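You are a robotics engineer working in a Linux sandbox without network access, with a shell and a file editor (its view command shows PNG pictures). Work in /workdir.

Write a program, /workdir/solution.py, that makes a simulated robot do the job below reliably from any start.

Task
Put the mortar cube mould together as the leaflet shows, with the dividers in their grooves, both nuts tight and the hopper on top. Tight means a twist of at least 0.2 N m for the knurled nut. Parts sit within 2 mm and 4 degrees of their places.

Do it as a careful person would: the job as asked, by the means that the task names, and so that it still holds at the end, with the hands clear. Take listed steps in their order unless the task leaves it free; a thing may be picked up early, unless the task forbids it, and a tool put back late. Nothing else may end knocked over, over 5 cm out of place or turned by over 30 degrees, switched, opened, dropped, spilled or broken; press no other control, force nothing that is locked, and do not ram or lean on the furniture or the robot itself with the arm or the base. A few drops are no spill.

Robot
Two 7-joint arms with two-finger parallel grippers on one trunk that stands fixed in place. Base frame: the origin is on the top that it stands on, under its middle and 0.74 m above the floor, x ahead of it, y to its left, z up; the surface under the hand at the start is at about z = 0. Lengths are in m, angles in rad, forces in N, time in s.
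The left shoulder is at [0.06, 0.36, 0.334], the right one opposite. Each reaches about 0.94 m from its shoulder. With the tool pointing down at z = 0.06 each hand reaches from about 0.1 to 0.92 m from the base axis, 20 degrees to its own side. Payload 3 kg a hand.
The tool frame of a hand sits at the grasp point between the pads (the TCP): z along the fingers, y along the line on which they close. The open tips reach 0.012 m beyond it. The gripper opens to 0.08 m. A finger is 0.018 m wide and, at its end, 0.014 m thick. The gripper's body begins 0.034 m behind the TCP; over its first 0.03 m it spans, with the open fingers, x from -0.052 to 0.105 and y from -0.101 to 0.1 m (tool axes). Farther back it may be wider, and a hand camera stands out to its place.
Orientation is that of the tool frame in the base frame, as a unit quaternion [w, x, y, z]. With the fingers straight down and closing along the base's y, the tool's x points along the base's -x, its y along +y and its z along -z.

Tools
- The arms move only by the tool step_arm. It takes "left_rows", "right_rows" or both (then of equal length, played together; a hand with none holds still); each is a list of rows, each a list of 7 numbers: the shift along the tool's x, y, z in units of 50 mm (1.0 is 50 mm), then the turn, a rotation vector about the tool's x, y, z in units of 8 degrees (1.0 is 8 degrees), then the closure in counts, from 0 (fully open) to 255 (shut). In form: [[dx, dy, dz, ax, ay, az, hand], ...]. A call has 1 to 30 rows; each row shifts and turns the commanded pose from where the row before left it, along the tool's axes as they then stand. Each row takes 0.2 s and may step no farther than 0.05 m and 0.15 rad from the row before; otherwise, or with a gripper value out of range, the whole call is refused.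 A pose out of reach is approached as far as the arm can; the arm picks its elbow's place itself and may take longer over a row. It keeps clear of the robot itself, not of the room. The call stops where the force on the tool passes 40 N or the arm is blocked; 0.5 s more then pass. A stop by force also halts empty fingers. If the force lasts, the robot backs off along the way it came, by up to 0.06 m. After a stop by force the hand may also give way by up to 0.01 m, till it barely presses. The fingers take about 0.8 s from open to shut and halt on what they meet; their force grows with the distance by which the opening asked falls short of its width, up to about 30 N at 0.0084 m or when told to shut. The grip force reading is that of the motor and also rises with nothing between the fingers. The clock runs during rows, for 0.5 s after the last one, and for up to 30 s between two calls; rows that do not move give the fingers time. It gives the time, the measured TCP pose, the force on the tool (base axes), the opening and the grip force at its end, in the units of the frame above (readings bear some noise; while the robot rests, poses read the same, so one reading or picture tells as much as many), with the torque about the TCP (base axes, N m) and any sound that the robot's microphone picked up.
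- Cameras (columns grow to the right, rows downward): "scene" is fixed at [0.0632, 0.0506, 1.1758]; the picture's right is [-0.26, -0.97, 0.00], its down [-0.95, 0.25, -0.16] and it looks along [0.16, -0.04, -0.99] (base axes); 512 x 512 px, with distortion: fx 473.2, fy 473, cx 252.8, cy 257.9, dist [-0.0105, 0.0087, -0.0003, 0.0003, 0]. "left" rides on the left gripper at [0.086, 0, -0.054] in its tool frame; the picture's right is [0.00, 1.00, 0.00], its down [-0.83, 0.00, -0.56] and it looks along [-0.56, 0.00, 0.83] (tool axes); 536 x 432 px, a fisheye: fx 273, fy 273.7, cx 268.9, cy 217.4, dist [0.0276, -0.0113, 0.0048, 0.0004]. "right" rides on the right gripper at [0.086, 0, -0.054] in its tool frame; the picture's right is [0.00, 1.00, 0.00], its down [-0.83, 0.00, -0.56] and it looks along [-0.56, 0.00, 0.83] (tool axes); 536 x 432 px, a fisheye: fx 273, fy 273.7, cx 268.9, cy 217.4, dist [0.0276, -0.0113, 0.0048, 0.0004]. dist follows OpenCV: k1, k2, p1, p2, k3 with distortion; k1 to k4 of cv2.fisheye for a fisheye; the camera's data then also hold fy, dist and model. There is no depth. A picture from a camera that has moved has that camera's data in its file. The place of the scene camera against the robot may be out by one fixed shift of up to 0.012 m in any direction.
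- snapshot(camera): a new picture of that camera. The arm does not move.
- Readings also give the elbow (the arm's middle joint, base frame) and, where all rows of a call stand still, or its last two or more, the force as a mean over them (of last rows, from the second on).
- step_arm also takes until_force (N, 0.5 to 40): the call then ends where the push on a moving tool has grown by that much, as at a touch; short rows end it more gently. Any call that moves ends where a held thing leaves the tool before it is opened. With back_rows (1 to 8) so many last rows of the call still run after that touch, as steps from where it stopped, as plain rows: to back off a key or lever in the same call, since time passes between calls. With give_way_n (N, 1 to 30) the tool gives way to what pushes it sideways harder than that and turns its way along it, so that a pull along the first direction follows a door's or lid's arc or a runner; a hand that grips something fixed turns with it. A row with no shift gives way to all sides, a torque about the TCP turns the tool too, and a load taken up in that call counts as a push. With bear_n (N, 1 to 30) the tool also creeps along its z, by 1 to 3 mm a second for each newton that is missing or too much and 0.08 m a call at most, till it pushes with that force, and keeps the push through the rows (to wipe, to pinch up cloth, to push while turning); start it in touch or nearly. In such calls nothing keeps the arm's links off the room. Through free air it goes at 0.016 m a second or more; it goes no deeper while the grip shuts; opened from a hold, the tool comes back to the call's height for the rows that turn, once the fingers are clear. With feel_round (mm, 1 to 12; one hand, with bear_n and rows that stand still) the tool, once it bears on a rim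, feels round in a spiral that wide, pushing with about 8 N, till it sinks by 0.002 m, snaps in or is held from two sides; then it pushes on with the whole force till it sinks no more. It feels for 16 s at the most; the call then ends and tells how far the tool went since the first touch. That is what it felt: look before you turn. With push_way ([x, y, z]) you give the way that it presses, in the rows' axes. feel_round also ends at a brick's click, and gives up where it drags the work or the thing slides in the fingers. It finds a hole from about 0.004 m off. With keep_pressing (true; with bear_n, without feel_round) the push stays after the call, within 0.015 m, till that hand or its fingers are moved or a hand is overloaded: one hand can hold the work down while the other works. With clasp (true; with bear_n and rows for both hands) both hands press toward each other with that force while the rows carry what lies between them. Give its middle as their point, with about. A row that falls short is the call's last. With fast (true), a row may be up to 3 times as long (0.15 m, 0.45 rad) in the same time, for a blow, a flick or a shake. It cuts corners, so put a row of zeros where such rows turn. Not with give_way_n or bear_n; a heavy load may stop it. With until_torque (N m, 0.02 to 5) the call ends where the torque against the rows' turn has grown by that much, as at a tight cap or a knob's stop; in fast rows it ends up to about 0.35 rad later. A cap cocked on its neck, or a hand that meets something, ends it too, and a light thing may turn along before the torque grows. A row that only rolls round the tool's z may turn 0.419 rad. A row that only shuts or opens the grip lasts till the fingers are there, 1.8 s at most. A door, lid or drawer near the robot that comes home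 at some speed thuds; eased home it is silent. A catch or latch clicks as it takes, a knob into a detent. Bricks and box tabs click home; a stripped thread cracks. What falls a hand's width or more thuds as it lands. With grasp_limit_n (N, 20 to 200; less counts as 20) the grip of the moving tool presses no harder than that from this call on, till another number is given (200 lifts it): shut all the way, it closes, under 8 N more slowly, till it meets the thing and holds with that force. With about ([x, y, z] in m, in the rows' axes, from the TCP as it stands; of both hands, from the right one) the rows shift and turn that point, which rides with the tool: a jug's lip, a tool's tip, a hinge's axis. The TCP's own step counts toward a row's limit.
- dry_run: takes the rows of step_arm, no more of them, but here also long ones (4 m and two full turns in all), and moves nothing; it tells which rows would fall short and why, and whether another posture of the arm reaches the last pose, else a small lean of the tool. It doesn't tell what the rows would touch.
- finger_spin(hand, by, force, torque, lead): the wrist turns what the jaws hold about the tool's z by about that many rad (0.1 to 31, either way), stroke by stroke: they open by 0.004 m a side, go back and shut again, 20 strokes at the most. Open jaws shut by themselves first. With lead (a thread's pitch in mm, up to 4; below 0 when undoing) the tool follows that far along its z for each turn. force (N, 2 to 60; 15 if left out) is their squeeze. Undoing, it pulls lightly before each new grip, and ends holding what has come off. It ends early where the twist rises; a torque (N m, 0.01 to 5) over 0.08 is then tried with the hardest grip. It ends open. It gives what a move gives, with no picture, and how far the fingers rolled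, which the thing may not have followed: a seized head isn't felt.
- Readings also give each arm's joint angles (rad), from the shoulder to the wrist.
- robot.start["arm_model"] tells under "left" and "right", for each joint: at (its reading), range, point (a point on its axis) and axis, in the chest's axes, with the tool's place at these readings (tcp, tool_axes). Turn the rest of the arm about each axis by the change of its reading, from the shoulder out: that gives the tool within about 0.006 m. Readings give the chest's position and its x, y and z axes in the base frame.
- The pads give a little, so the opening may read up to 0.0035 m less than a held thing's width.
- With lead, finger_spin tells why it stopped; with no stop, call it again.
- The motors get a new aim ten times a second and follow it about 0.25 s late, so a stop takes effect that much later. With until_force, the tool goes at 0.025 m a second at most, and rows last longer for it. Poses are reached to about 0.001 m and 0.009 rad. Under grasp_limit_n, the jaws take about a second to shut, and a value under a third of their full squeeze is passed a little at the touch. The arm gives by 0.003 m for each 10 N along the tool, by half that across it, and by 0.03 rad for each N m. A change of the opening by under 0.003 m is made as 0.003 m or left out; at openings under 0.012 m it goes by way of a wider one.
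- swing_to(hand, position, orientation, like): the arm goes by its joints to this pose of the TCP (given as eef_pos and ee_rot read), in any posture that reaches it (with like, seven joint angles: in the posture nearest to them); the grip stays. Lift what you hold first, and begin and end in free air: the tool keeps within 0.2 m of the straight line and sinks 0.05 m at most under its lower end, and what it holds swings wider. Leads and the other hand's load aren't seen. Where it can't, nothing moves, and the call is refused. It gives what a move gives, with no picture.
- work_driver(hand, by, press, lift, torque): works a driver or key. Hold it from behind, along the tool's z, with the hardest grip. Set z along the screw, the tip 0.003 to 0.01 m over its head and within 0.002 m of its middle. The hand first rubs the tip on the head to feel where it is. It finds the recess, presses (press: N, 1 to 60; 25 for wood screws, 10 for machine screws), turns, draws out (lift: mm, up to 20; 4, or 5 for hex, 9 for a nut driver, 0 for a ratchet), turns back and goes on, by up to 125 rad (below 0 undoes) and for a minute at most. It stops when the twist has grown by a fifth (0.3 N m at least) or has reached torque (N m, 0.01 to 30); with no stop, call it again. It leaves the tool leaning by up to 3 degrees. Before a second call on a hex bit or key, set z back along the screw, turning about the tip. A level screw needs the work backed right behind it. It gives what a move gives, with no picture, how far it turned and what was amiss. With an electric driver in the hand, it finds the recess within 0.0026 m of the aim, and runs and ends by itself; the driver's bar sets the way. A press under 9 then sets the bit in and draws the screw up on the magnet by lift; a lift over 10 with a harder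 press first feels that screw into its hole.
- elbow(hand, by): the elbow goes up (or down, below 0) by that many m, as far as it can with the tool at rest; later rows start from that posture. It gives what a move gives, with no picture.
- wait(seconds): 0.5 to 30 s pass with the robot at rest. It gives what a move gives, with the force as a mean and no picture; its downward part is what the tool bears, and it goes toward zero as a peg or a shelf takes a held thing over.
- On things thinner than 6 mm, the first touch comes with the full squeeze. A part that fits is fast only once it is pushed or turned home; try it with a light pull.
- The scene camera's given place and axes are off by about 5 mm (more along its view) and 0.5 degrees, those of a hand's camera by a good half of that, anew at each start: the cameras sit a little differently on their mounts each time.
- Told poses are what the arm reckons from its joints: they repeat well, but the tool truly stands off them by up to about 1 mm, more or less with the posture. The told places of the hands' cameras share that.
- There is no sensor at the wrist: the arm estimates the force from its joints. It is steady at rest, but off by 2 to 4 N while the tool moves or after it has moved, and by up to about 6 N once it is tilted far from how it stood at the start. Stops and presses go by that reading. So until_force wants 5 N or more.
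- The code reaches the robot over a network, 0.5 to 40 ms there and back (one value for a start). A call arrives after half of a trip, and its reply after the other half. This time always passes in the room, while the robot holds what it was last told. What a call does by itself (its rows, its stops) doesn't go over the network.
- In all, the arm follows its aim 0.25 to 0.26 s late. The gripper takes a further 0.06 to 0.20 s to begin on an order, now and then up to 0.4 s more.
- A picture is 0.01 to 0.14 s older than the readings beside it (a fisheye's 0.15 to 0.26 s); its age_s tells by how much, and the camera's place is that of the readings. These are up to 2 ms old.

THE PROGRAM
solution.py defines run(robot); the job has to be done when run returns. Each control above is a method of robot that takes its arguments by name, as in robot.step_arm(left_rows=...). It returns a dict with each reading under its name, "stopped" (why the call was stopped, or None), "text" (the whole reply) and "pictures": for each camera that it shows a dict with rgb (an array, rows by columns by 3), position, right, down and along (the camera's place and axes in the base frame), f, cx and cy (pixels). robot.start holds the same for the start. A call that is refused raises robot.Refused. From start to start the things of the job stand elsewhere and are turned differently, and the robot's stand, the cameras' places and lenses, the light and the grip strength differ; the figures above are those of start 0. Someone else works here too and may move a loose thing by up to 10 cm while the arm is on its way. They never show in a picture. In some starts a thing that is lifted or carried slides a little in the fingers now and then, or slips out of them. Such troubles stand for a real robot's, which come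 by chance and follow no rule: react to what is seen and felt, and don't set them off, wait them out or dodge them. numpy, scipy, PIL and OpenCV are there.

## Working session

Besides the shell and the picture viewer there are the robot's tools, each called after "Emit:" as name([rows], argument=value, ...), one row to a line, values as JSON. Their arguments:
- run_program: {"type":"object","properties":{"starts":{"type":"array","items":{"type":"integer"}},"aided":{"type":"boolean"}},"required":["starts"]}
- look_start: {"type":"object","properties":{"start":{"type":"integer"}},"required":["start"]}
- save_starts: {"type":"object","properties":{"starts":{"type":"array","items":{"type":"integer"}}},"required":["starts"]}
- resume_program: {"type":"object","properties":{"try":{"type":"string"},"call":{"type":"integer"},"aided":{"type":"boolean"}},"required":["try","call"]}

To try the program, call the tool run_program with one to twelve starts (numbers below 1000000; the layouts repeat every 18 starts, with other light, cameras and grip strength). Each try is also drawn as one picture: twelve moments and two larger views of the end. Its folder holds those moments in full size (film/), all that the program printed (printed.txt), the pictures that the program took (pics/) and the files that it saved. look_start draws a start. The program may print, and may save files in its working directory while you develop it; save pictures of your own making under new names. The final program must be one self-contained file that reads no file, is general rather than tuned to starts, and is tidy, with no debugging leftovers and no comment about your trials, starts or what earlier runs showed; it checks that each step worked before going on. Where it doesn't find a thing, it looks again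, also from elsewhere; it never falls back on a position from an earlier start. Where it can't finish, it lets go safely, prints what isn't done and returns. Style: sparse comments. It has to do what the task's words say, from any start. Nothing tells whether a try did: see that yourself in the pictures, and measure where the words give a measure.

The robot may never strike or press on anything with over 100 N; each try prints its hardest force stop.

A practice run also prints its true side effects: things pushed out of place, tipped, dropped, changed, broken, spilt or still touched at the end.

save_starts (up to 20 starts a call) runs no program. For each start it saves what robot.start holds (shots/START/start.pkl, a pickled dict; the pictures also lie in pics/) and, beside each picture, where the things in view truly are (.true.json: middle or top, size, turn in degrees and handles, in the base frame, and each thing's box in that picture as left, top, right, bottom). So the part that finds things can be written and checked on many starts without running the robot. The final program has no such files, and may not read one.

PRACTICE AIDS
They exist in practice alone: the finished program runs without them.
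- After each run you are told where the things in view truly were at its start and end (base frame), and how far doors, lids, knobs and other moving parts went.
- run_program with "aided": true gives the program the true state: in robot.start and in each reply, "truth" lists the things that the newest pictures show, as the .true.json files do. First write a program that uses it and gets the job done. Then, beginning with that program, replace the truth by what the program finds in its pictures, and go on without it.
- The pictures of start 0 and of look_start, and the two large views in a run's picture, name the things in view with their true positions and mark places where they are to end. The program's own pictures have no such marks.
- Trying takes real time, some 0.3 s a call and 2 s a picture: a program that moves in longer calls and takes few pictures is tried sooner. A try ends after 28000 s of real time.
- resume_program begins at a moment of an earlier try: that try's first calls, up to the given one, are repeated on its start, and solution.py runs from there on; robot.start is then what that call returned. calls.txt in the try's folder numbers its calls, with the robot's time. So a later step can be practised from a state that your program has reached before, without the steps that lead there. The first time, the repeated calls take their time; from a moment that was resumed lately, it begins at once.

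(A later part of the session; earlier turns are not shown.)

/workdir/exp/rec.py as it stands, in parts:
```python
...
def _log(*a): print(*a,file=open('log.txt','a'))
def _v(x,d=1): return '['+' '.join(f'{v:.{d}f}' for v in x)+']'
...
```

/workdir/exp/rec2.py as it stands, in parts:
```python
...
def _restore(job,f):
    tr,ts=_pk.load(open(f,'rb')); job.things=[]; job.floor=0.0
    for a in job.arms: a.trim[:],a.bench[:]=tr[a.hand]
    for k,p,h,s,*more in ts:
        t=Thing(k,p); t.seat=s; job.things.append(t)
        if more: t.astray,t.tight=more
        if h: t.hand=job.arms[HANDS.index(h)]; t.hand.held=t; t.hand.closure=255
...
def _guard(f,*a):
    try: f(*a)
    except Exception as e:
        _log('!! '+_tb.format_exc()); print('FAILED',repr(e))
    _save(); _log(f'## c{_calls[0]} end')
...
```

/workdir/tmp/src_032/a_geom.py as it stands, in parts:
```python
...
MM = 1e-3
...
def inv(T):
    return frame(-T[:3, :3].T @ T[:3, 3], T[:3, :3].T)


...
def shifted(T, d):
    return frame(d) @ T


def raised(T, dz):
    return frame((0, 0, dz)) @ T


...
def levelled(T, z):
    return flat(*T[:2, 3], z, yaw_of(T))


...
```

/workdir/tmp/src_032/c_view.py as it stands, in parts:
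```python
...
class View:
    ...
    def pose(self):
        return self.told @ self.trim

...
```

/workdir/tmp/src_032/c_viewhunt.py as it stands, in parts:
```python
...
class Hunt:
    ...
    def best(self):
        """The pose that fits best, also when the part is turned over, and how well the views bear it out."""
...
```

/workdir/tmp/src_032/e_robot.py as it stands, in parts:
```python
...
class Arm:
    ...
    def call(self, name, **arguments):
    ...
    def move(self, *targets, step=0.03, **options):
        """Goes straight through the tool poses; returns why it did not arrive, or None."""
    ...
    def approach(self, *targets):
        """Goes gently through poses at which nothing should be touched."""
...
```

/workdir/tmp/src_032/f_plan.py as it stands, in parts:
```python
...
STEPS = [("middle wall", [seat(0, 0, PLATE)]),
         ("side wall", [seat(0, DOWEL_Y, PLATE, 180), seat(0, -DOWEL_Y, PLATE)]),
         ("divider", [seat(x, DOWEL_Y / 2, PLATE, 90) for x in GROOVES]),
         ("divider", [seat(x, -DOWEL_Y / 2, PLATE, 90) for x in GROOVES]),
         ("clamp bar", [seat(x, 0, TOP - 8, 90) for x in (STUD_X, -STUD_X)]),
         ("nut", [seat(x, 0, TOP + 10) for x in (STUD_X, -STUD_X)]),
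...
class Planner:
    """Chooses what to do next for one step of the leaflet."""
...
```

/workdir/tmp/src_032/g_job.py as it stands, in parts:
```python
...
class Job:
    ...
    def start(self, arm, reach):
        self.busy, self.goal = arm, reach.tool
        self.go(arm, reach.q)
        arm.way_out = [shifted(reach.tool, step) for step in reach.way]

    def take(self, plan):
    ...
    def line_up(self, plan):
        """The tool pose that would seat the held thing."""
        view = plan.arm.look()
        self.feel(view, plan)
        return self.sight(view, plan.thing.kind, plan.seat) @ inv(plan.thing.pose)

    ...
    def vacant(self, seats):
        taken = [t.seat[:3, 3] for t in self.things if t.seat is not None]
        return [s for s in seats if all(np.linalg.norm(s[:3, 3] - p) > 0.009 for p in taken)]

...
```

View /workdir/tmp/m.png

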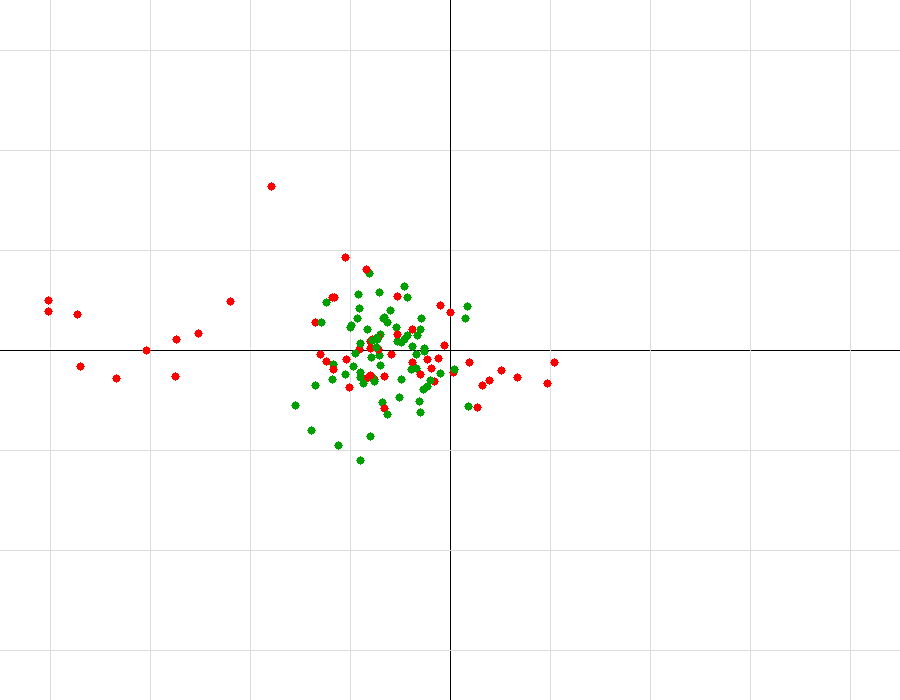

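```bash
cd /workdir && grep -n "^class Arm" src/*.py; sed -n '/^class Arm/,$p' src/e_robot.py; cat res.sh; cat mk.sh; ls exp
```

```text
src/e_robot.py:201:class Arm:
class Arm:
    """One arm with its gripper and camera."""

    def __init__(self, robot, readings, hand):
        self.robot, self.readings, self.hand = robot, readings, hand
        self.chain = Chain(robot.start["arm_model"][hand], np.array(robot.start["chest position"]))
        self.other = None
        self.trim, self.bench = np.eye(4), np.full(3, 110.0)
        self.aim = self.pose
        self.closure = self.counts(self.opening)
        self.held = None
        self.way_out, self.mishaps = [], []

    @property
    def pose(self):
        w, x, y, z = self.readings[self.hand + "_ee_rot"]
        return frame(self.readings[self.hand + "_eef_pos"], Rotation.from_quat([x, y, z, w]).as_matrix())

    @property
    def q(self):
        return np.array(self.readings[self.hand + "_joint angles"])

    @property
    def opening(self):
        return self.readings[self.hand + "_gripper_width"]

    @property
    def torque(self):
        return np.array(self.readings[self.hand + "_torque"])

    @property
    def load(self):
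        return self.held and (self.held.kind, self.held.pose)

    def misgiving(self, tool):
        """A cost for tool poses like those at which something went wrong."""
        return 4.0 * sum(d < 0.012 and a < 0.12 for d, a in (apart(tool, T) for T in self.mishaps))

    @staticmethod
    def counts(opening):
        return int(np.clip(round(255 * (1 - opening / OPEN)), 0, 255))

    def call(self, name, **arguments):
        try:
            reply = getattr(self.robot, name)(**arguments)
        except self.robot.Refused as refusal:
            raise Blocked(f"the {self.hand} arm refused: {refusal}") from None
        if "t" in reply:
            self.readings.update(reply)
            for arm in (self, self.other):
                if arm.held and (arm.opening < 1.2 * MM or arm is self and "left the tool" in str(reply["stopped"])):
                    arm.aim = arm.pose
                    raise Missing(arm.release(arm.pose @ arm.held.pose, astray=True), "slipped out of the fingers")
        return reply

    def hold(self, thing, grip):
        thing.pose, thing.hand, self.held = grip, self, thing

    def release(self, pose, astray=False):
        thing, self.held = self.held, None
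        thing.pose, thing.hand, thing.astray = pose, None, astray
        return thing

    def rows(self, targets, step):
        """Rows of three decimals, each of which makes up for the rounding of those before it."""
        rows, now = [], self.aim
        for start, target in zip((self.aim, *targets), targets):
            d, a = apart(start, target)
            only_roll = np.abs(six(inv(start) @ target)[:5] * (1, 1, 0.1, 1, 1)).max() < 1e-4
            n = int(max(d / step, a / (0.39 if only_roll else 0.14))) + 1
            for k in range(n):
                row = np.round(six(inv(now) @ between(start, target, (k + 1) / n)) / ROW_UNITS, 3)
                rows.append([*row.tolist(), self.closure])
                now = now @ nudge(row * ROW_UNITS)
        return rows

    def move(self, *targets, step=0.03, **options):
        """Goes straight through the tool poses; returns why it did not arrive, or None."""
        rows = self.rows(targets, step)
        for k in range(0, len(rows), 30):
            stopped = self.call("step_arm", **{self.hand + "_rows": rows[k:k + 30]}, **options)["stopped"]
            if stopped:
                self.aim = self.pose
                return stopped
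        d, a = apart(self.pose, targets[-1])
        arrived = d < 0.005 and a < 0.04
        self.aim = targets[-1] if arrived else self.pose
        return None if arrived else "it fell short"

    def approach(self, *targets):
        """Goes gently through poses at which nothing should be touched."""
        stopped = self.move(*targets, until_force=10)
        if not stopped and apart(self.pose, self.aim)[0] > 1.5 * MM:
            self.aim = frame(self.pose[:3, 3], self.aim[:3, :3])
            stopped = self.move(targets[-1], until_force=10)
        if stopped:
            raise Trouble(f"the {self.hand} hand did not get through: {stopped}")

    def back_out(self):
        way = [T for T in self.way_out if T[2, 3] > self.pose[2, 3] - 0.003]
        self.way_out = []
        if way:
            way[0] = frame((*self.aim[:2, 3], way[0][2, 3]), self.aim[:3, :3])
        if way and self.move(*way) and self.pose[2, 3] < way[0][2, 3] - 0.005:
            self.call("elbow", hand=self.hand, by=0.1)
            self.aim = self.pose
            self.move(*way)

    def grip(self, opening):
        if self.counts(opening) != self.closure:
            self.closure = self.counts(opening)
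            self.call("step_arm", **{self.hand + "_rows": [[0, 0, 0, 0, 0, 0, self.closure]]})

    def swing(self, q, piece=1.3):
        """Goes by the joints, in pieces that keep the tool close to the path that was checked.

        A piece that is refused is cut up, and a short one is felt along in rows."""
        start = self.q
        n = int(np.abs((q - start) * (1, 1, 1, 1, 1, 1, 0.2)).max() / piece) + 1
        for like in np.linspace(start, q, n + 1)[1:]:
            T = self.chain.tools(like)[0]
            x, y, z, w = Rotation.from_matrix(T[:3, :3]).as_quat().tolist()
            try:
                stopped = self.call("swing_to", hand=self.hand, position=T[:3, 3].tolist(), orientation=[w, x, y, z],
                                    like=like.tolist())["stopped"]
                self.aim = self.pose if stopped else T
            except Blocked:
                if piece > 0.3:
                    stopped = self.swing(like, 0.3)
                elif np.abs(self.q - like)[:4].max() < 0.6:
                    stopped = self.move(T, until_force=12)
                else:
                    raise
            if stopped:
                raise Trouble(f"the {self.hand} arm was stopped: {stopped}")

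    def travel(self, q, room):
        if np.abs(q - self.q).max() < 0.02:
            return
        way = Route(room, (self.q, q), self.opening, self.load).find(len(self.mishaps))
        if way is None:
            raise Blocked(f"no free way for the {self.hand} arm")
        for posture in way:
            self.swing(posture)

    def look(self):
        self.call("wait", seconds=0.5)
        picture = self.call("snapshot", camera=self.hand)["pictures"][self.hand]
        balls = np.r_[self.chain.balls(self.q)[0, LINK <= 4], self.other.chain.balls(self.other.q)[0]]
        balls[:, 3] += 0.006
        return View(picture, self, balls)
#!/bin/sh
# res.sh 010_start21/c505 [extra.py]
cd /workdir; sed "s#RESUME#$1#" exp/res.py > tmp/res_.py; shift; ./mk.sh tmp/res_.py "$@"
#!/bin/sh
cd /workdir; cat src/*.py exp/rec.py exp/rec2.py "$@" > solution.py; python -m pyflakes solution.py 2>/dev/null | head; python -m py_compile solution.py
dev.py
dims.py
e1.py
e10.py
e2.py
e3.py
e4.py
e5.py
e6.py
e7.py
e8.py
e9.py
lib0.py
mos.py
n1.py
n2.py
n3.py
n4.py
n6.py
n7.py
n8.py
n9.py
rec.py
rec2.py
res.py
shapes_dev.py
t_cal.py
t_e4.py
t_feel.py
t_find.py
t_hunt.py
t_job.py
t_kin.py
t_mast.py
t_plan.py
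t_survey.py
zoom.py
```

```bash
cd /workdir && cat exp/res.py; cat exp/rec.py; cat exp/rec2.py; cat exp/n9.py | head -30; ls runs/032_start56/c*.pkl | tail -8; grep -n "^## c.*plan nut" runs/032_start*/log.txt | sort -t c -k2 -n | head -5
```

```text
def _rest(job): job.persist(job.assemble); job.persist(job.withdraw)
def run(robot):
    job=Job(robot); _restore(job,'/workdir/runs/RESUME.pkl'); _guard(_rest,job)


# dev recorder: saves every snapshot with readings, logs every call
import pickle as _pk, time as _tm, traceback as _tb
np.set_printoptions(suppress=True, linewidth=200, precision=2)
_call = Arm.call
_count = [0]; _calls = [0]
def _log(*a): print(*a,file=open('log.txt','a'))
def _v(x,d=1): return '['+' '.join(f'{v:.{d}f}' for v in x)+']'
def _six(T): return _v(T[:3,3]*1e3)+_v(rotvec(T)/DEG)
def _logged(self, name, **kw):
    _calls[0]+=1
    try:
        r = _call(self, name, **kw)
    except Trouble as e:
        _log(f'!! REFUSED {name} {e}',_v(kw.get('like',[]),2)); raise
    if name == 'snapshot':
        c = kw['camera']; p = dict(r['pictures'][c]); p['cam'] = c; p['truth'] = r.get('truth')
        p['read'] = {k: v for k, v in self.readings.items() if k not in ('pictures', 'truth', 'text', 'arm_model', 'scene', 'left', 'right')}
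        _pk.dump(p, open(f's{_count[0]:03d}.pkl', 'wb')); line = f'snap s{_count[0]:03d} {c}'; _count[0] += 1
    elif 't' in r:
        h = self.hand
        opts = ' '.join(f'{k}={v:.3g}' if isinstance(v,float) else f'{k}={v}' for k, v in kw.items() if not k.endswith('_rows') and k not in ('position', 'orientation', 'like', 'hand'))
        line = f"c{_calls[0]} {r['t']:.0f}s {name} {h[0]} n={len(kw.get(h + '_rows', []))} {opts} p={_v(np.array(r[h + '_eef_pos']) * 1e3)} F={_v(r[h + '_wrist_force'])} Tz={r[h+'_torque'][2]} w={r[h + '_gripper_width']}"
        if 'like' in kw: line += f" J={_v(r[h + '_joint angles'], 2)} dq={np.abs(np.array(kw['like']) - r[h + '_joint angles']).max():.2f}"
        extra = [l for l in r['text'].split('\n') if not l.startswith(('stops so far','t:', 'left_', 'right_', 'chest', 'left joints', 'right joints'))]
        if extra: line += ' | ' + ' / '.join(extra).replace("the force on the tool changed by as much as was asked; the commanded pose now lies on the row's line, as far along as the tool got","touch")
    else:
        line = f"{name} {r['text']}"
    _log(line)
    return r
Arm.call = _logged

def _wrap(cls,name,after):
    f=getattr(cls,name)
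    def g(self,*a,**k):
        t0=_tm.process_time()
        try: r=f(self,*a,**k)
        except Trouble as e:
            after(self,repr(e),_tm.process_time()-t0,*a); raise
        after(self,r,_tm.process_time()-t0,*a); return r
    setattr(cls,name,g)
_job=[None]; _grasp=[np.eye(4)]
def _state(job): return ({a.hand:(a.trim.copy(),a.bench.copy()) for a in job.arms},[(t.kind,t.pose,t.hand and t.hand.hand,t.seat,t.astray,t.tight) for t in job.things])
def _restore(job,f):
    tr,ts=_pk.load(open(f,'rb')); job.things=[]; job.floor=0.0
    for a in job.arms: a.trim[:],a.bench[:]=tr[a.hand]
    for k,p,h,s,*more in ts:
        t=Thing(k,p); t.seat=s; job.things.append(t)
        if more: t.astray,t.tight=more
        if h: t.hand=job.arms[HANDS.index(h)]; t.hand.held=t; t.hand.closure=255
def _save(): _pk.dump(_state(_job[0]),open(f'c{_calls[0]}.pkl','wb'))
_init=Job.__init__
def _i(self,robot): _init(self,robot); _job[0]=self
Job.__init__=_i
_look=Arm.look
def _lk(self):
    _pk.dump(_state(_job[0]),open(f'w{_count[0]:03d}.pkl','wb')); return _look(self)
Arm.look=_lk
def _sv(job,r,dt):
    _pk.dump(_state(job),open('survey.pkl','wb'))
    for a in job.arms: _log('# trim',a.hand,_six(a.trim))
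    _log('# things',len(job.things),f'cpu {dt:.0f}')
_wrap(Job,'survey',_sv)
def _pl(pl,p,dt):
    _save()
    if p and not p.put: return _log(f'## c{_calls[0]} plan shove',pl.kind,p.arm.hand,_six(p.pick.tool),_v(p.pick.shift*1e3),_six(p.place),f'cpu {dt:.0f}')
    if p: _grasp[0]=g=p.grasp.held
    _log(f'## c{_calls[0]} plan',pl.kind,p and f"{p.arm.hand} {p.cost:.1f} from {_v(p.thing.xy*1e3,0)} grasp {_v(g[:2,3]*1e3,0)} pitch {np.arcsin(g[2,0])/DEG:.0f} skew {p.grasp.skew} "+('seat '+_v(p.seat[:2,3]*1e3,0) if p.seat is not None else 'to '+_six(p.place)),f'cpu {dt:.0f}')
_wrap(Planner,'best',_pl)
_wrap(Job,'confirm',lambda job,r,dt,v,t:_log('# confirm',t.kind,r or '',_six(t.pose),_v(support([v],t,job.things),2)))
_feel=feel
def feel(v,t,o):
    r=_feel(v,t,o); _log('# feel',t.kind,_six(t.pose@_grasp[0]),f'{r:.2f}'); return r
_sup=support; _last=[None]
def support(v,t,o=()):
    r=_sup(v,t,o); _last[0]=r,t.pose; return r
_wrap(Job,'sight',lambda job,r,dt,v,k,p:_log('# sight',_v(_last[0][0],2),_six(_last[0][1]),r if isinstance(r,str) else 'seat off '+_six(inv(_last[0][1]@p)@r)))
_wrap(Job,'line_up',lambda job,r,dt,p:_log('# part in seat frame',r if isinstance(r,str) else _six(inv(r@p.thing.pose)@p.arm.pose@p.thing.pose)))
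_wrap(Job,'check_seat',lambda job,r,dt,v,t:_log('## seated',t.kind,r or '',_six(inv(t.pose)@_last[0][1]),_v(_last[0][0],2)))
_wrap(Job,'level',lambda job,r,dt,v,t:_log('# level',r if isinstance(r,str) else f'{r*1e3:.1f}',_v(support([v],t,job.things),2)))
_wrap(Job,'tighten',lambda job,r,dt,t:(_save(),_log(f'## c{_calls[0]} tighten',r,f'cpu {dt:.0f}')))
_recover=Job.recover
def _rc(job,e):
    _save(); _log(f'## c{_calls[0]} TROUBLE',repr(e)); return _recover(job,e)
Job.recover=_rc
_run=run
def _guard(f,*a):
    try: f(*a)
    except Exception as e:
        _log('!! '+_tb.format_exc()); print('FAILED',repr(e))
    _save(); _log(f'## c{_calls[0]} end')
def run(robot): _guard(_run,robot)
_wrap(Job,'stroke',lambda job,r,dt,a,n,t,by,*_:_log('# stroke %.1f twist'%by,r if isinstance(r,str) else '%.2f'%r))
_lc=label_contrast
def label_contrast(*a):
    r=_lc(*a); _log('# label contrast',r); return r
_wrap(Job,'find_label',lambda job,r,dt:_log('## label',r,'base yaw %.0f'%(yaw_of(job.base.pose)/DEG)))
_wrap(Hunt,'best',lambda h,r,dt:_log('## hunt',h.kind,f's{_count[0]-len(h.views)}+{len(h.views)}',_six(r[0]),'up',_v(r[0][2,:3],2),'%.2f'%r[1],f'cpu {dt:.0f}'))
_wrap(Job,'shove',lambda job,r,dt,p:_log('## shoved',r,p.thing.kind,_six(p.place),_six(p.thing.pose)))

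def run(robot):
    job=Job(robot); _restore(job,'/workdir/runs/025_start66/c275.pkl'); arm=job.arms[1]; self=job
    nut=[n for n in job.all('nut') if not n.tight][0]
    turned=[2172,None]
    def truth():
        r=arm.call('snapshot',camera=arm.hand)
        t=[t for t in r.get('truth',[]) if 'nut' in t['name']]
        if not t: return 'none'
        t=t[0]
        if turned[1] is not None: turned[0]+=(turned[1]-t['yaw']+180)%360-180
        turned[1]=t['yaw']; return '%s yaw %s turned %.0f'%(t['centre'],t['yaw'],turned[0])
    def test():
        _log('## t0',truth())
        sweep=Sweep(self.room(arm, nut), frame(self.round_nut(nut, PARTS['nut'].grasps[0])[:3, 3], arm.aim[:3, :3]), arm.q); M=sweep.middle
        def stroke(name,by,mod=np.eye(4),dz=0,row=.39,centre=True,**opt):
            now = wrap(yaw_of(arm.aim) - yaw_of(M))
            arm.approach(*[raised(spun(M, a),dz)@mod for a in np.linspace(now, by/2, 3)]); arm.grip(0)
            C=frame((*(arm.pose@inv(mod))[:2,3],M[2,3]+dz),M[:3,:3]) if centre else raised(M,dz)
            w=arm.opening
            s=arm.move(*[spun(C,a)@mod for a in np.linspace(by/2,-by/2,int(by/row)+2)[1:]],**opt)
            f=arm.readings[arm.hand+'_wrist_force']; arm.grip(ROUND_NUT); _log('##',name,w,s,_v(f),truth(),_six(arm.pose))
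            arm.approach(spun(M,wrap(yaw_of(arm.aim@inv(mod)) - yaw_of(M))))
        F=lambda: _v(arm.readings[arm.hand+'_wrist_force'])
        go=lambda rows,**k: arm.call('step_arm',**{arm.hand+'_rows':rows},**k)
        def back(a,dz=0): arm.approach(*[raised(spun(M,b),dz) for b in np.linspace(wrap(yaw_of(arm.aim)-yaw_of(M)),a,3)])
        # tiny steps from a fresh grip
        for a in ():
            back(a); t0=arm.torque[2]; arm.grip(0); out=[(arm.torque[2]-t0,arm.opening*1e3)]
            for k in range(6):
runs/032_start56/c684.pkl
runs/032_start56/c718.pkl
runs/032_start56/c719.pkl
runs/032_start56/c758.pkl
runs/032_start56/c759.pkl
runs/032_start56/c764.pkl
runs/032_start56/c87.pkl
runs/032_start56/c88.pkl
runs/032_start35/log.txt:711:## c481 plan nut left 0.1 from [217 -198] grasp [0 0] pitch 0 skew 0 seat [-98 0] cpu 0
runs/032_start30/log.txt:708:## c485 plan nut left 0.0 from [428 593] grasp [0 0] pitch 0 skew 0 seat [98 0] cpu 1
runs/032_start55/log.txt:705:## c485 plan nut left 0.2 from [375 232] grasp [0 0] pitch 0 skew 0 seat [-98 0] cpu 1
runs/032_start25/log.txt:711:## c491 plan nut right 2.6 from [243 348] grasp [0 0] pitch 32 skew 0 seat [-98 0] cpu 5
runs/032_start35/log.txt:749:## c512 plan nut left 0.0 from [216 -200] grasp [0 0] pitch 0 skew 0 seat [-98 0] cpu 0
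```

```bash
cd /workdir && grep -n "^## c" runs/032_start55/log.txt | tail -8; cat > exp/n10.py <<'EOF'

def run(robot):
    job=Job(robot); _restore(job,'/workdir/runs/032_start55/c485.pkl'); self=job
    def test():
        plan=Planner(job,'nut',job.vacant(dict(STEPS)['nut'])).best(); job.take(plan)
        arm, thing, mouth = plan.arm, plan.thing, 0.011
        self.start(arm, plan.put)
        for height in (0.01, 0.003):
            arm.approach(raised(self.line_up(plan), mouth + height))
        for x,y,w,b in [(1.2,0,4,10),(-1.8,0,4,10),(0,1.2,4,10),(2,0,3,10),(-2,1,3,8),(1.5,-1.5,4,6),(0,-2.5,6,10),(3,0,6,12),(0,0,3,10),(0.8,0.8,2,10)]:
            try: home = self.line_up(plan)
            except Slid: plan.grasp=copy.copy(plan.grasp); plan.grasp.held=inv(thing.pose); home = self.line_up(plan)
            lv=levelled(home,0)[:3,:3]; rel=lambda: _v((arm.pose[:3,3]-home[:3,3])@lv*1e3)
            off = shifted(home, lv[:, :2] @ (x * MM, y * MM))
            arm.move(raised(off, mouth + 0.003))
            s=arm.move(raised(off, mouth - 0.004), step=0.002, until_force=7)
            _log('## touch',x,y,rel(),bool(s))
            if s:
                r=arm.call('step_arm',**{arm.hand+'_rows':[[0,0,0,0,0,0,255]]*2},bear_n=b,feel_round=w)
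                arm.aim=arm.pose
                _log('## round',w,b,rel(),r['stopped'],[k for k in r if not k.startswith(('left','right','chest'))])
            try: self.line_up(plan)
            except Slid: pass
            arm.move(raised(arm.aim, 0.009),step=0.003)
    _guard(test)
EOF
./mk.sh exp/n10.py
```

```text
612:## c424 plan clamp bar left 0.9 from [490 448] grasp [0 0] pitch 0 skew 0 seat [-98 0] cpu 1
656:## c452 plan clamp bar right 2.4 from [181 233] grasp [25 0] pitch 10 skew 0 seat [98 0] cpu 3
705:## c485 plan nut left 0.2 from [375 232] grasp [0 0] pitch 0 skew 0 seat [-98 0] cpu 1
854:## c594 tighten None cpu 3
855:## c594 plan nut left 0.9 from [474 -36] grasp [0 0] pitch 20 skew 0 seat [98 0] cpu 1
1005:## c704 tighten None cpu 2
1006:## c704 plan hopper right 0.1 from [471 -389] grasp [0 48] pitch 0 skew 0 seat [0 0] cpu 0
1057:## c739 end
```

Emit:
resume_program(try="032_start55", call=485)

```text
start 55: the program ran to its end; ended at 826 s after 103 calls; force stops 0; side effects: gang nut1 is still touched; picture: runs/033_start55/film.png
truly, at the start (base frame, m): mould base middle [0.348, 0.003, 0.038], turned 95.0 degrees; mould middle wall middle [0.139, -0.023, 0.02], turned -94.0 degrees; mould side wall middle [0.253, 0.341, 0.02], turned -97.0 degrees; mould side wall middle [0.144, -0.184, 0.02], turned 6.0 degrees; mould divider middle [0.315, 0.297, 0.026], turned -93.0 degrees; mould divider middle [0.313, 0.259, 0.026], turned -93.0 degrees; mould divider middle [0.31, 0.221, 0.026], turned -93.0 degrees; mould divider middle [0.308, 0.183, 0.026], turned -93.0 degrees; clamp bar middle [0.421, 0.412, 0.009], turned -170.0 degrees; mould divider middle [0.304, -0.227, 0.026], turned -92.0 degrees; mould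 divider middle [0.303, -0.265, 0.026], turned -92.0 degrees; mould divider middle [0.302, -0.303, 0.026], turned -92.0 degrees; mould divider middle [0.301, -0.341, 0.026], turned -92.0 degrees; clamp bar middle [0.181, 0.232, 0.009], turned -170.0 degrees; filling hopper middle [0.471, -0.388, 0.02], turned -149.0 degrees; knurled nut middle [0.474, -0.035, 0.009], turned -171.0 degrees
truly, at the end (base frame, m): mould base middle [0.348, 0.003, 0.038], turned 95.0 degrees; mould middle wall middle [0.347, 0.003, 0.035], turned -85.0 degrees; mould side wall middle [0.402, 0.008, 0.035], turned 95.0 degrees; mould side wall middle [0.294, -0.001, 0.035], turned -85.0 degrees; mould divider middle [0.376, -0.018, 0.035], turned -85.0 degrees; mould divider middle [0.314, 0.073, 0.035], turned -86.0 degrees; mould divider middle [0.319, 0.025, 0.035], turned -85.0 degrees; mould divider middle [0.323, -0.023, 0.035], turned 95.0 degrees; clamp bar middle [0.357, -0.095, 0.056], turned 95.0 degrees; mould divider middle [0.327, -0.071, 0.035], turned -85.0 degrees; mould divider middle [0.368, 0.077, 0.035], turned 95.0 degrees; mould divider middle [0.373, 0.029, 0.035], turned 95.0 degrees; mould divider middle [0.381, -0.066, 0.035], turned -85.0 degrees; clamp bar middle [0.339, 0.101, 0.056], turned -85.0 degrees; filling hopper middle [0.471, -0.388, 0.02], turned -149.0 degrees; knurled nut middle [0.474, -0.035, 0.009], turned -171.0 degrees
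```

```bash
cd /workdir; grep -v "^snap\| wait " runs/033_start55/log.txt | sed -n '18,200p' | grep -v "^# sight" | cut -c1-330
```

```text
# part in seat frame [-0.9 -0.2 45.4][0.2 -0.1 -0.2]
c21 718s step_arm l n=1 until_force=10 p=[357.8 -94.9 101.7] F=[1.7 -2.0 -0.6] Tz=0.02 w=0.0262
# feel nut [0.2 0.4 0.3][0.0 -0.2 0.0] 1.00
# part in seat frame [0.1 0.1 21.2][0.1 -0.3 -0.2]
c24 720s step_arm l n=1 until_force=10 p=[357.5 -94.8 94.2] F=[0.7 -2.9 -1.6] Tz=0.17 w=0.0262
# feel nut [0.0 0.4 0.2][0.1 -0.2 0.0] 0.98
# part in seat frame [-0.1 0.0 14.1][0.1 -0.2 -0.2]
c27 722s step_arm l n=1  p=[356.4 -94.7 94.1] F=[0.2 -3.1 -1.4] Tz=0.12 w=0.0262
c28 724s step_arm l n=4 until_force=7 p=[357.0 -95.3 91.0] F=[0.7 -3.2 -0.5] Tz=0.18 w=0.0262 | stopped in row 4 (left hand): touch
## touch 1.2 0 [0.6 0.3 10.7] True
c29 727s step_arm l n=2 bear_n=10 feel_round=4 p=[358.3 -94.2 85.7] F=[0.8 -4.4 1.2] Tz=0.24 w=0.0262 | the left tool went since the first touch: [0.0015, 0.0012, -0.0053] / stopped in row 2 (left hand): it sank and bears again, or is held from two sides; the commanded pose is now the measured one
## round 4 10 [-0.8 -0.7 5.4] stopped in row 2 (left hand): it sank and bears again, or is held from two sides; the commanded pose is now the measured one ['stopped', 'text', 't', 'the left tool went since the first touch', 'stopped in row 2 (left hand)', 'pictures']
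# feel nut [0.1 0.6 0.2][0.1 -0.3 0.0] 0.99
# part in seat frame [-0.6 0.8 5.6][0.0 0.0 0.3]
c32 730s step_arm l n=3  p=[358.2 -94.0 95.1] F=[0.1 -3.7 -1.6] Tz=0.16 w=0.0262
# feel nut [0.1 0.4 0.2][0.1 -0.4 0.0] 1.00
# part in seat frame [-0.7 0.7 14.9][0.1 0.1 0.3]
c35 732s step_arm l n=1  p=[359.1 -94.3 93.6] F=[0.1 -2.9 -1.2] Tz=0.17 w=0.0262
c36 733s step_arm l n=4 until_force=7 p=[358.5 -94.1 86.1] F=[-0.5 -1.3 -0.4] Tz=0.27 w=0.0262 | stopped in row 4 (left hand): touch
## touch -1.8 0 [-1.0 -0.6 6.1] True
c37 750s step_arm l n=2 bear_n=10 feel_round=4 p=[358.5 -94.1 85.8] F=[0.8 -4.8 7.6] Tz=0.21 w=0.0262 | the left tool went since the first touch: [0.0, 0.0001, -0.0003]
## round 4 10 [-1.0 -0.6 5.8] None ['stopped', 'text', 't', 'the left tool went since the first touch', 'pictures']
# feel nut [0.2 0.1 0.4][0.1 -0.4 0.0] 1.00
# part in seat frame [-0.5 0.8 5.6][0.2 -0.2 0.4]
c40 753s step_arm l n=3  p=[357.9 -92.3 91.0] F=[-0.1 -4.0 -1.0] Tz=0.03 w=0.0262
# feel nut [0.3 0.2 0.4][0.1 -0.5 0.0] 1.00
# part in seat frame [-2.7 0.3 10.9][0.2 -0.3 0.4]
c43 754s step_arm l n=1  p=[357.2 -94.3 90.9] F=[2.1 -3.2 0.4] Tz=-0.04 w=0.0262
c44 756s step_arm l n=4 until_force=7 p=[358.0 -94.4 85.9] F=[1.3 -2.8 -0.9] Tz=0.22 w=0.0262 | stopped in row 4 (left hand): touch
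## touch 0 1.2 [-0.4 -0.3 5.8] True
c45 762s step_arm l n=2 bear_n=10 feel_round=4 p=[358.0 -94.4 85.9] F=[0.2 -2.5 -0.5] Tz=0.2 w=0.0262 | the left tool went since the first touch: [0.0, 0.0, -0.0001] / stopped in row 2 (left hand): it sank and bears again, or is held from two sides; the commanded pose is now the measured one
## round 4 10 [-0.4 -0.3 5.8] stopped in row 2 (left hand): it sank and bears again, or is held from two sides; the commanded pose is now the measured one ['stopped', 'text', 't', 'the left tool went since the first touch', 'stopped in row 2 (left hand)', 'pictures']
# feel nut [0.2 0.4 0.5][0.1 -0.5 0.0] 0.98
# part in seat frame [-0.5 0.6 5.7][-0.0 -0.0 -0.5]
c48 764s step_arm l n=3  p=[358.3 -94.7 95.2] F=[0.3 -3.4 -1.6] Tz=0.21 w=0.0262
# feel nut [0.1 0.1 0.5][0.1 -0.5 0.0] 0.96
# part in seat frame [-0.1 1.0 14.7][-0.0 -0.0 -0.5]
c51 766s step_arm l n=1  p=[355.4 -95.4 94.6] F=[-0.1 -3.0 -0.4] Tz=0.26 w=0.0262
c52 767s step_arm l n=4 until_force=7 p=[355.3 -95.3 91.1] F=[-0.9 -2.8 2.0] Tz=0.29 w=0.0262 | stopped in row 4 (left hand): touch
## touch 2 0 [1.9 0.3 10.8] True
c53 771s step_arm l n=2 bear_n=10 feel_round=3 p=[357.9 -94.2 85.7] F=[-1.1 -2.3 0.9] Tz=0.17 w=0.0262 | the left tool went since the first touch: [0.0025, 0.0013, -0.0053] / stopped in row 2 (left hand): it sank and bears again, or is held from two sides; the commanded pose is now the measured one
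## round 3 10 [-0.7 -0.5 5.4] stopped in row 2 (left hand): it sank and bears again, or is held from two sides; the commanded pose is now the measured one ['stopped', 'text', 't', 'the left tool went since the first touch', 'stopped in row 2 (left hand)', 'pictures']
# feel nut [-0.0 0.2 0.2][0.1 -0.6 0.0] 0.98
# part in seat frame [-0.5 0.8 5.4][-0.2 -0.0 -0.1]
c56 773s step_arm l n=3  p=[357.8 -93.8 94.7] F=[1.2 -1.2 -0.2] Tz=0.12 w=0.0262
# feel nut [0.1 0.0 0.4][0.1 -0.7 0.0] 0.95
# part in seat frame [-0.7 0.5 14.5][-0.1 -0.0 0.0]
c59 775s step_arm l n=1  p=[359.4 -95.7 94.7] F=[0.4 -0.4 0.0] Tz=0.09 w=0.0262
c60 777s step_arm l n=4 until_force=7 p=[359.5 -95.8 91.4] F=[-1.1 -0.7 -0.2] Tz=0.23 w=0.0262 | stopped in row 4 (left hand): touch
## touch -2 1 [-2.1 1.3 11.3] True
c61 780s step_arm l n=2 bear_n=8 feel_round=3 p=[358.5 -94.3 86.0] F=[-0.7 -2.4 1.4] Tz=0.4 w=0.0262 | the left tool went since the first touch: [-0.001, 0.0017, -0.0051] / stopped in row 2 (left hand): it sank and bears again, or is held from two sides; the commanded pose is now the measured one
## round 3 8 [-1.2 -0.3 5.9] stopped in row 2 (left hand): it sank and bears again, or is held from two sides; the commanded pose is now the measured one ['stopped', 'text', 't', 'the left tool went since the first touch', 'stopped in row 2 (left hand)', 'pictures']
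# feel nut [0.5 0.6 0.5][0.2 -0.7 0.0] 0.96
# part in seat frame [-0.4 0.7 5.6][0.0 -0.2 -0.0]
c64 783s step_arm l n=3  p=[358.4 -94.0 95.6] F=[0.0 -2.7 -1.3] Tz=0.17 w=0.0262
# feel nut [0.7 0.5 0.7][0.2 -0.7 0.0] 0.96
# part in seat frame [-0.5 0.6 14.7][-0.1 -0.2 -0.1]
c67 785s step_arm l n=1  p=[356.4 -92.9 95.2] F=[0.3 -3.2 -1.4] Tz=0.11 w=0.0262
c68 786s step_arm l n=4 until_force=7 p=[356.6 -93.2 91.4] F=[-1.8 -2.6 -0.8] Tz=-0.01 w=0.0262 | stopped in row 4 (left hand): touch
## touch 1.5 -1.5 [1.1 -1.6 10.7] True
c69 790s step_arm l n=2 bear_n=6 feel_round=4 p=[358.3 -94.2 86.4] F=[-2.3 -1.7 0.8] Tz=0.11 w=0.0262 | the left tool went since the first touch: [0.0019, -0.0009, -0.0052] / stopped in row 2 (left hand): it sank and bears again, or is held from two sides; the commanded pose is now the measured one
## round 4 6 [-0.5 -0.5 5.7] stopped in row 2 (left hand): it sank and bears again, or is held from two sides; the commanded pose is now the measured one ['stopped', 'text', 't', 'the left tool went since the first touch', 'stopped in row 2 (left hand)', 'pictures']
# feel nut [0.7 0.4 0.8][0.2 -0.7 0.0] 0.98
# part in seat frame [-0.4 0.6 5.7][-0.0 -0.2 -0.0]
c72 793s step_arm l n=3  p=[358.0 -93.8 95.0] F=[-0.3 -0.2 -0.4] Tz=0.18 w=0.0262
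# feel nut [0.6 0.4 0.9][0.2 -0.7 0.0] 0.96
# part in seat frame [-0.3 0.7 14.6][-0.1 -0.2 -0.0]
c75 795s step_arm l n=1  p=[357.2 -92.2 93.9] F=[-0.4 -0.7 0.1] Tz=0.2 w=0.0262
c76 796s step_arm l n=4 until_force=7 p=[357.7 -92.4 91.6] F=[0.4 -2.2 0.8] Tz=0.31 w=0.0262 | stopped in row 4 (left hand): touch
## touch 0 -2.5 [-0.3 -2.2 11.0] True
c77 799s step_arm l n=2 bear_n=10 feel_round=6 p=[358.1 -94.2 86.2] F=[-0.9 -3.9 1.0] Tz=0.27 w=0.0262 | the left tool went since the first touch: [0.0006, -0.002, -0.0052] / stopped in row 2 (left hand): it sank and bears again, or is held from two sides; the commanded pose is now the measured one
## round 6 10 [-0.5 -0.4 5.6] stopped in row 2 (left hand): it sank and bears again, or is held from two sides; the commanded pose is now the measured one ['stopped', 'text', 't', 'the left tool went since the first touch', 'stopped in row 2 (left hand)', 'pictures']
# feel nut [0.5 0.3 0.8][0.2 -0.8 0.0] 0.98
# part in seat frame [-0.3 1.0 5.4][0.1 -0.4 0.1]
c80 801s step_arm l n=3  p=[357.9 -94.2 95.2] F=[-0.6 -4.6 -0.3] Tz=0.23 w=0.0262
# feel nut [0.3 0.2 0.9][0.2 -0.7 0.0] 0.96
# part in seat frame [-0.2 0.8 14.1][0.0 -0.5 -0.0]
c83 803s step_arm l n=1  p=[354.6 -95.2 95.1] F=[0.4 -3.1 -0.7] Tz=0.27 w=0.0262
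c84 805s step_arm l n=4 until_force=7 p=[354.4 -95.3 91.6] F=[0.2 -3.6 0.7] Tz=0.23 w=0.0262 | stopped in row 4 (left hand): touch
## touch 3 0 [2.9 0.3 10.7] True
c85 809s step_arm l n=2 bear_n=12 feel_round=6 p=[357.6 -94.5 86.5] F=[0.3 -2.0 1.9] Tz=0.19 w=0.0262 | the left tool went since the first touch: [0.0032, 0.0013, -0.0052] / stopped in row 2 (left hand): it sank and bears again, or is held from two sides; the commanded pose is now the measured one
## round 6 12 [-0.3 -0.2 5.6] stopped in row 2 (left hand): it sank and bears again, or is held from two sides; the commanded pose is now the measured one ['stopped', 'text', 't', 'the left tool went since the first touch', 'stopped in row 2 (left hand)', 'pictures']
# feel nut [0.1 0.6 0.9][0.2 -0.8 0.0] 0.97
# part in seat frame [-0.5 0.5 5.7][-0.1 -0.1 0.2]
c88 811s step_arm l n=3  p=[357.4 -93.9 95.1] F=[0.1 -1.9 0.9] Tz=0.09 w=0.0262
# feel nut [0.0 0.4 1.0][0.2 -0.8 0.0] 0.96
# part in seat frame [-0.6 0.5 14.3][-0.1 -0.1 0.2]
c91 813s step_arm l n=1  p=[356.5 -93.7 94.5] F=[0.3 -1.8 1.0] Tz=0.05 w=0.0262
c92 814s step_arm l n=4 until_force=7 p=[356.8 -94.2 87.5] F=[-0.5 -0.9 1.0] Tz=0.19 w=0.0262
## touch 0 0 [0.1 -0.5 6.8] False
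# feel nut [0.1 0.4 0.8][0.2 -1.0 0.0] 0.91
# part in seat frame [-0.6 -0.1 6.8][0.1 -0.1 0.2]
c95 816s step_arm l n=3  p=[356.6 -94.2 95.9] F=[-0.6 -2.2 0.7] Tz=0.12 w=0.0262
# feel nut [0.0 0.5 0.6][0.2 -1.2 0.0] 0.89
# part in seat frame [-0.4 -0.0 15.7][0.3 -0.2 0.2]
c98 818s step_arm l n=1  p=[355.7 -95.3 94.0] F=[-0.7 -1.7 1.6] Tz=0.22 w=0.0262
c99 820s step_arm l n=4 until_force=7 p=[355.8 -95.5 91.4] F=[0.0 -3.0 2.6] Tz=0.16 w=0.0262 | stopped in row 4 (left hand): touch
## touch 0.8 0.8 [1.1 0.6 11.0] True
c100 824s step_arm l n=2 bear_n=10 feel_round=2 p=[357.7 -94.3 86.4] F=[0.1 -4.5 3.0] Tz=0.07 w=0.0262 | the left tool went since the first touch: [0.0017, 0.0015, -0.0051] / stopped in row 2 (left hand): it sank and bears again, or is held from two sides; the commanded pose is now the measured one
## round 2 10 [-0.9 -0.4 6.0] stopped in row 2 (left hand): it sank and bears again, or is held from two sides; the commanded pose is now the measured one ['stopped', 'text', 't', 'the left tool went since the first touch', 'stopped in row 2 (left hand)', 'pictures']
# feel nut [0.2 0.4 0.7][0.3 -1.3 0.0] 0.96
# part in seat frame [-0.6 0.5 5.5][-0.1 0.0 -0.1]
c103 826s step_arm l n=3  p=[357.5 -94.0 95.6] F=[-0.6 -3.1 -1.2] Tz=0.13 w=0.0262
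## c103 end
```

```bash
cd /workdir && cat > tmp/k6.py <<'EOF'
import glob,collections,sys
C=collections.defaultdict(collections.Counter)
for f in sorted(sum((glob.glob(f'/workdir/runs/{b}_start*/log.txt') for b in sys.argv[1:]),[])):
    n=r=0
    for l in open(f):
        if l.startswith('## c') and ' plan ' in l: n=r=0; plan=l
        if 'until_force=7' in l: n+=1
        if 'feel_round' in l: r+=1
        if l.startswith('## seated'):
            k=l[10:].split('  ')[0].split(' Missing')[0]; C[k][n,r]+=1
            if n>2 and k!='nut': print(f[14:25],plan.strip(),n)
for k,c in C.items(): print(k,sorted(c.items()))
EOF
python tmp/k6.py 021 022 023 032; grep -n "^##" runs/032_start24/log.txt | head -40; grep "^# trim" runs/032_start24/log.txt
```

```text
021_start38 ## c453 plan divider left 0.0 from [476 -35] grasp [0 0] pitch 0 skew 0 seat [-72 -27] cpu 0 3
021_start42 ## c466 plan divider right 3.7 from [233 375] grasp [0 0] pitch -20 skew 0 seat [-72 -27] cpu 6 3
021_start46 ## c342 plan divider left 0.0 from [0 0] grasp [0 -0] pitch 0 skew 0 seat [72 -27] cpu 0 6
023_start59 ## c387 plan divider right 1.8 from [242 299] grasp [0 0] pitch -10 skew 0 seat [-24 -27] cpu 5 3
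023_start64 ## c184 plan divider right 1.0 from [346 175] grasp [0 0] pitch 0 skew 0 seat [72 27] cpu 18 5
023_start70 ## c316 plan divider left 1.0 from [294 -153] grasp [0 0] pitch 0 skew 0 seat [72 27] cpu 19 3
023_start70 ## c465 plan divider left 0.3 from [-4 0] grasp [-4 -0] pitch -1 skew 0 seat [-72 -27] cpu 0 4
032_start28 ## c297 plan divider right 0.0 from [-1 -0] grasp [-1 0] pitch -0 skew 0 seat [-72 -27] cpu 0 4
032_start44 ## c280 plan divider left 0.0 from [345 -192] grasp [0 0] pitch 0 skew 0 seat [72 27] cpu 2 6
032_start51 ## c332 plan divider left 1.0 from [280 29] grasp [0 0] pitch 0 skew 0 seat [72 27] cpu 13 4
032_start56 ## c386 plan divider right 1.7 from [243 364] grasp [0 0] pitch -20 skew 0 seat [-24 -27] cpu 3 4
middle wall [((1, 0), 46)]
side wall [((1, 0), 91)]
divider [((1, 0), 262), ((2, 0), 10), ((3, 0), 4), ((4, 0), 4), ((5, 0), 1), ((6, 0), 2)]
clamp bar [((1, 0), 66), ((2, 0), 3)]
nut [((1, 0), 50), ((2, 0), 7), ((3, 0), 3), ((4, 0), 3), ((5, 0), 1), ((6, 0), 1), ((7, 0), 2)]
hopper [((1, 0), 33)]
65:## label None base yaw -101
66:## c59 plan middle wall right 2.4 from [162 1] grasp [46 0] pitch -10 skew 0 seat [0 0] cpu 2
74:## c65 TROUBLE Missing('the middle wall is not where it was')
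95:## hunt middle wall s18+5 [161.8 10.4 -3.1][-0.0 -0.0 86.7] up [0.00 -0.00 1.00] 0.51 cpu 5
96:## hunt divider s18+5 [98.6 -44.5 5.6][-0.0 0.0 176.1] up [-0.00 0.00 1.00] 0.59 cpu 5
97:## hunt divider s18+5 [100.6 -5.9 5.7][-0.0 0.0 -4.1] up [-0.00 -0.00 1.00] 0.65 cpu 5
98:## c85 plan middle wall right 2.0 from [162 10] grasp [46 0] pitch -10 skew 0 seat [0 0] cpu 2
104:## c89 TROUBLE Missing('the middle wall is not where it was')
124:## hunt middle wall s24+5 [165.4 10.0 -2.8][-4.1 -4.7 86.6] up [0.01 -0.10 1.00] 0.58 cpu 5
125:## c108 plan middle wall right 2.5 from [165 10] grasp [46 0] pitch -10 skew 0 seat [0 0] cpu 3
160:## c130 TROUBLE Slid('the middle wall has shifted in the fingers')
162:## c131 plan middle wall right 0.8 from [-39 1] grasp [46 1] pitch -10 skew 0 to [560.0 -320.0 0.0][0.0 0.0 90.0] cpu 0
181:## c146 plan middle wall right 5.2 from [557 -319] grasp [24 0] pitch 0 skew 0 seat [0 0] cpu 4
205:## c163 TROUBLE Slid('the middle wall has shifted in the fingers')
207:## c164 plan middle wall right 0.0 from [27 0] grasp [27 -0] pitch -1 skew 0 to [520.0 -360.0 0.0][0.0 0.0 45.0] cpu 0
224:## c177 plan middle wall right 0.0 from [523 -361] grasp [0 0] pitch 0 skew 0 seat [0 0] cpu 0
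249:## c195 TROUBLE Slid('the middle wall has shifted in the fingers')
251:## c196 plan middle wall right 0.0 from [-0 0] grasp [-0 -0] pitch 0 skew 0 to [560.0 -320.0 0.0][0.0 0.0 45.0] cpu 0
267:## c208 plan middle wall right 0.4 from [561 -322] grasp [-24 0] pitch 0 skew 0 seat [0 0] cpu 1
294:## c228 TROUBLE Slid('the middle wall has shifted in the fingers')
296:## c229 plan middle wall right 0.0 from [-25 1] grasp [-24 -1] pitch 0 skew 0 to [560.0 -320.0 0.0][0.0 0.0 45.0] cpu 0
313:## c242 plan middle wall right 0.4 from [560 -322] grasp [-24 0] pitch 0 skew 0 seat [0 0] cpu 1
339:## c261 TROUBLE Slid('the middle wall has shifted in the fingers')
341:## c262 plan middle wall right 0.0 from [-25 0] grasp [-25 -0] pitch -0 skew 0 to [560.0 -320.0 0.0][0.0 0.0 45.0] cpu 0
357:## c274 plan middle wall right 0.5 from [562 -323] grasp [-24 0] pitch 0 skew 0 seat [0 0] cpu 1
403:## seated middle wall  [0.1 0.0 0.1][0.2 0.1 -0.0] [0.95 841.13]
404:## c305 plan side wall left 0.1 from [251 -176] grasp [0 0] pitch 0 skew 0 seat [0 54] cpu 0
428:## c324 TROUBLE Missing('the side wall slipped out of the fingers')
450:## hunt side wall s83+5 [312.7 -130.0 0.0][0.0 -0.0 -173.9] up [-0.00 0.00 1.00] 0.82 cpu 5
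451:## c345 plan side wall left 0.1 from [313 -130] grasp [0 0] pitch 0 skew 0 seat [0 54] cpu 0
496:## seated side wall  [-0.6 -0.1 0.6][-0.1 0.1 -0.0] [0.99 796.69]
497:## c375 plan side wall right 4.6 from [6 188] grasp [24 0] pitch 20 skew 0 seat [0 -54] cpu 3
525:## c396 TROUBLE Slid('the side wall has slid in the fingers')
527:## c397 plan side wall right 0.5 from [14 -1] grasp [27 2] pitch 22 skew 0 seat [0 -54] cpu 0
553:## seated side wall  [-0.2 0.1 0.1][0.3 -0.0 0.0] [0.95 984.02]
554:## c412 plan divider left 2.5 from [99 -44] grasp [-12 0] pitch -26 skew 0 to [320.0 -80.0 0.0][0.0 0.0 180.0] cpu 9
575:## c428 TROUBLE Missing('the divider slipped out of the fingers')
596:## hunt divider s109+5 [100.4 -45.3 5.0][-0.0 0.0 -3.8] up [-0.00 -0.00 1.00] 0.84 cpu 5
597:## c448 plan divider left 2.5 from [100 -45] grasp [12 0] pitch -26 skew 0 to [320.0 -80.0 0.0][0.0 0.0 0.0] cpu 9
630:## c473 plan divider left 1.7 from [317 -80] grasp [0 0] pitch 20 skew 0 seat [-72 27] cpu 2
# trim left [-3.0 4.2 -3.9][0.2 -0.1 0.0]
# trim right [0.9 3.4 -0.4][-0.3 0.3 0.5]
```

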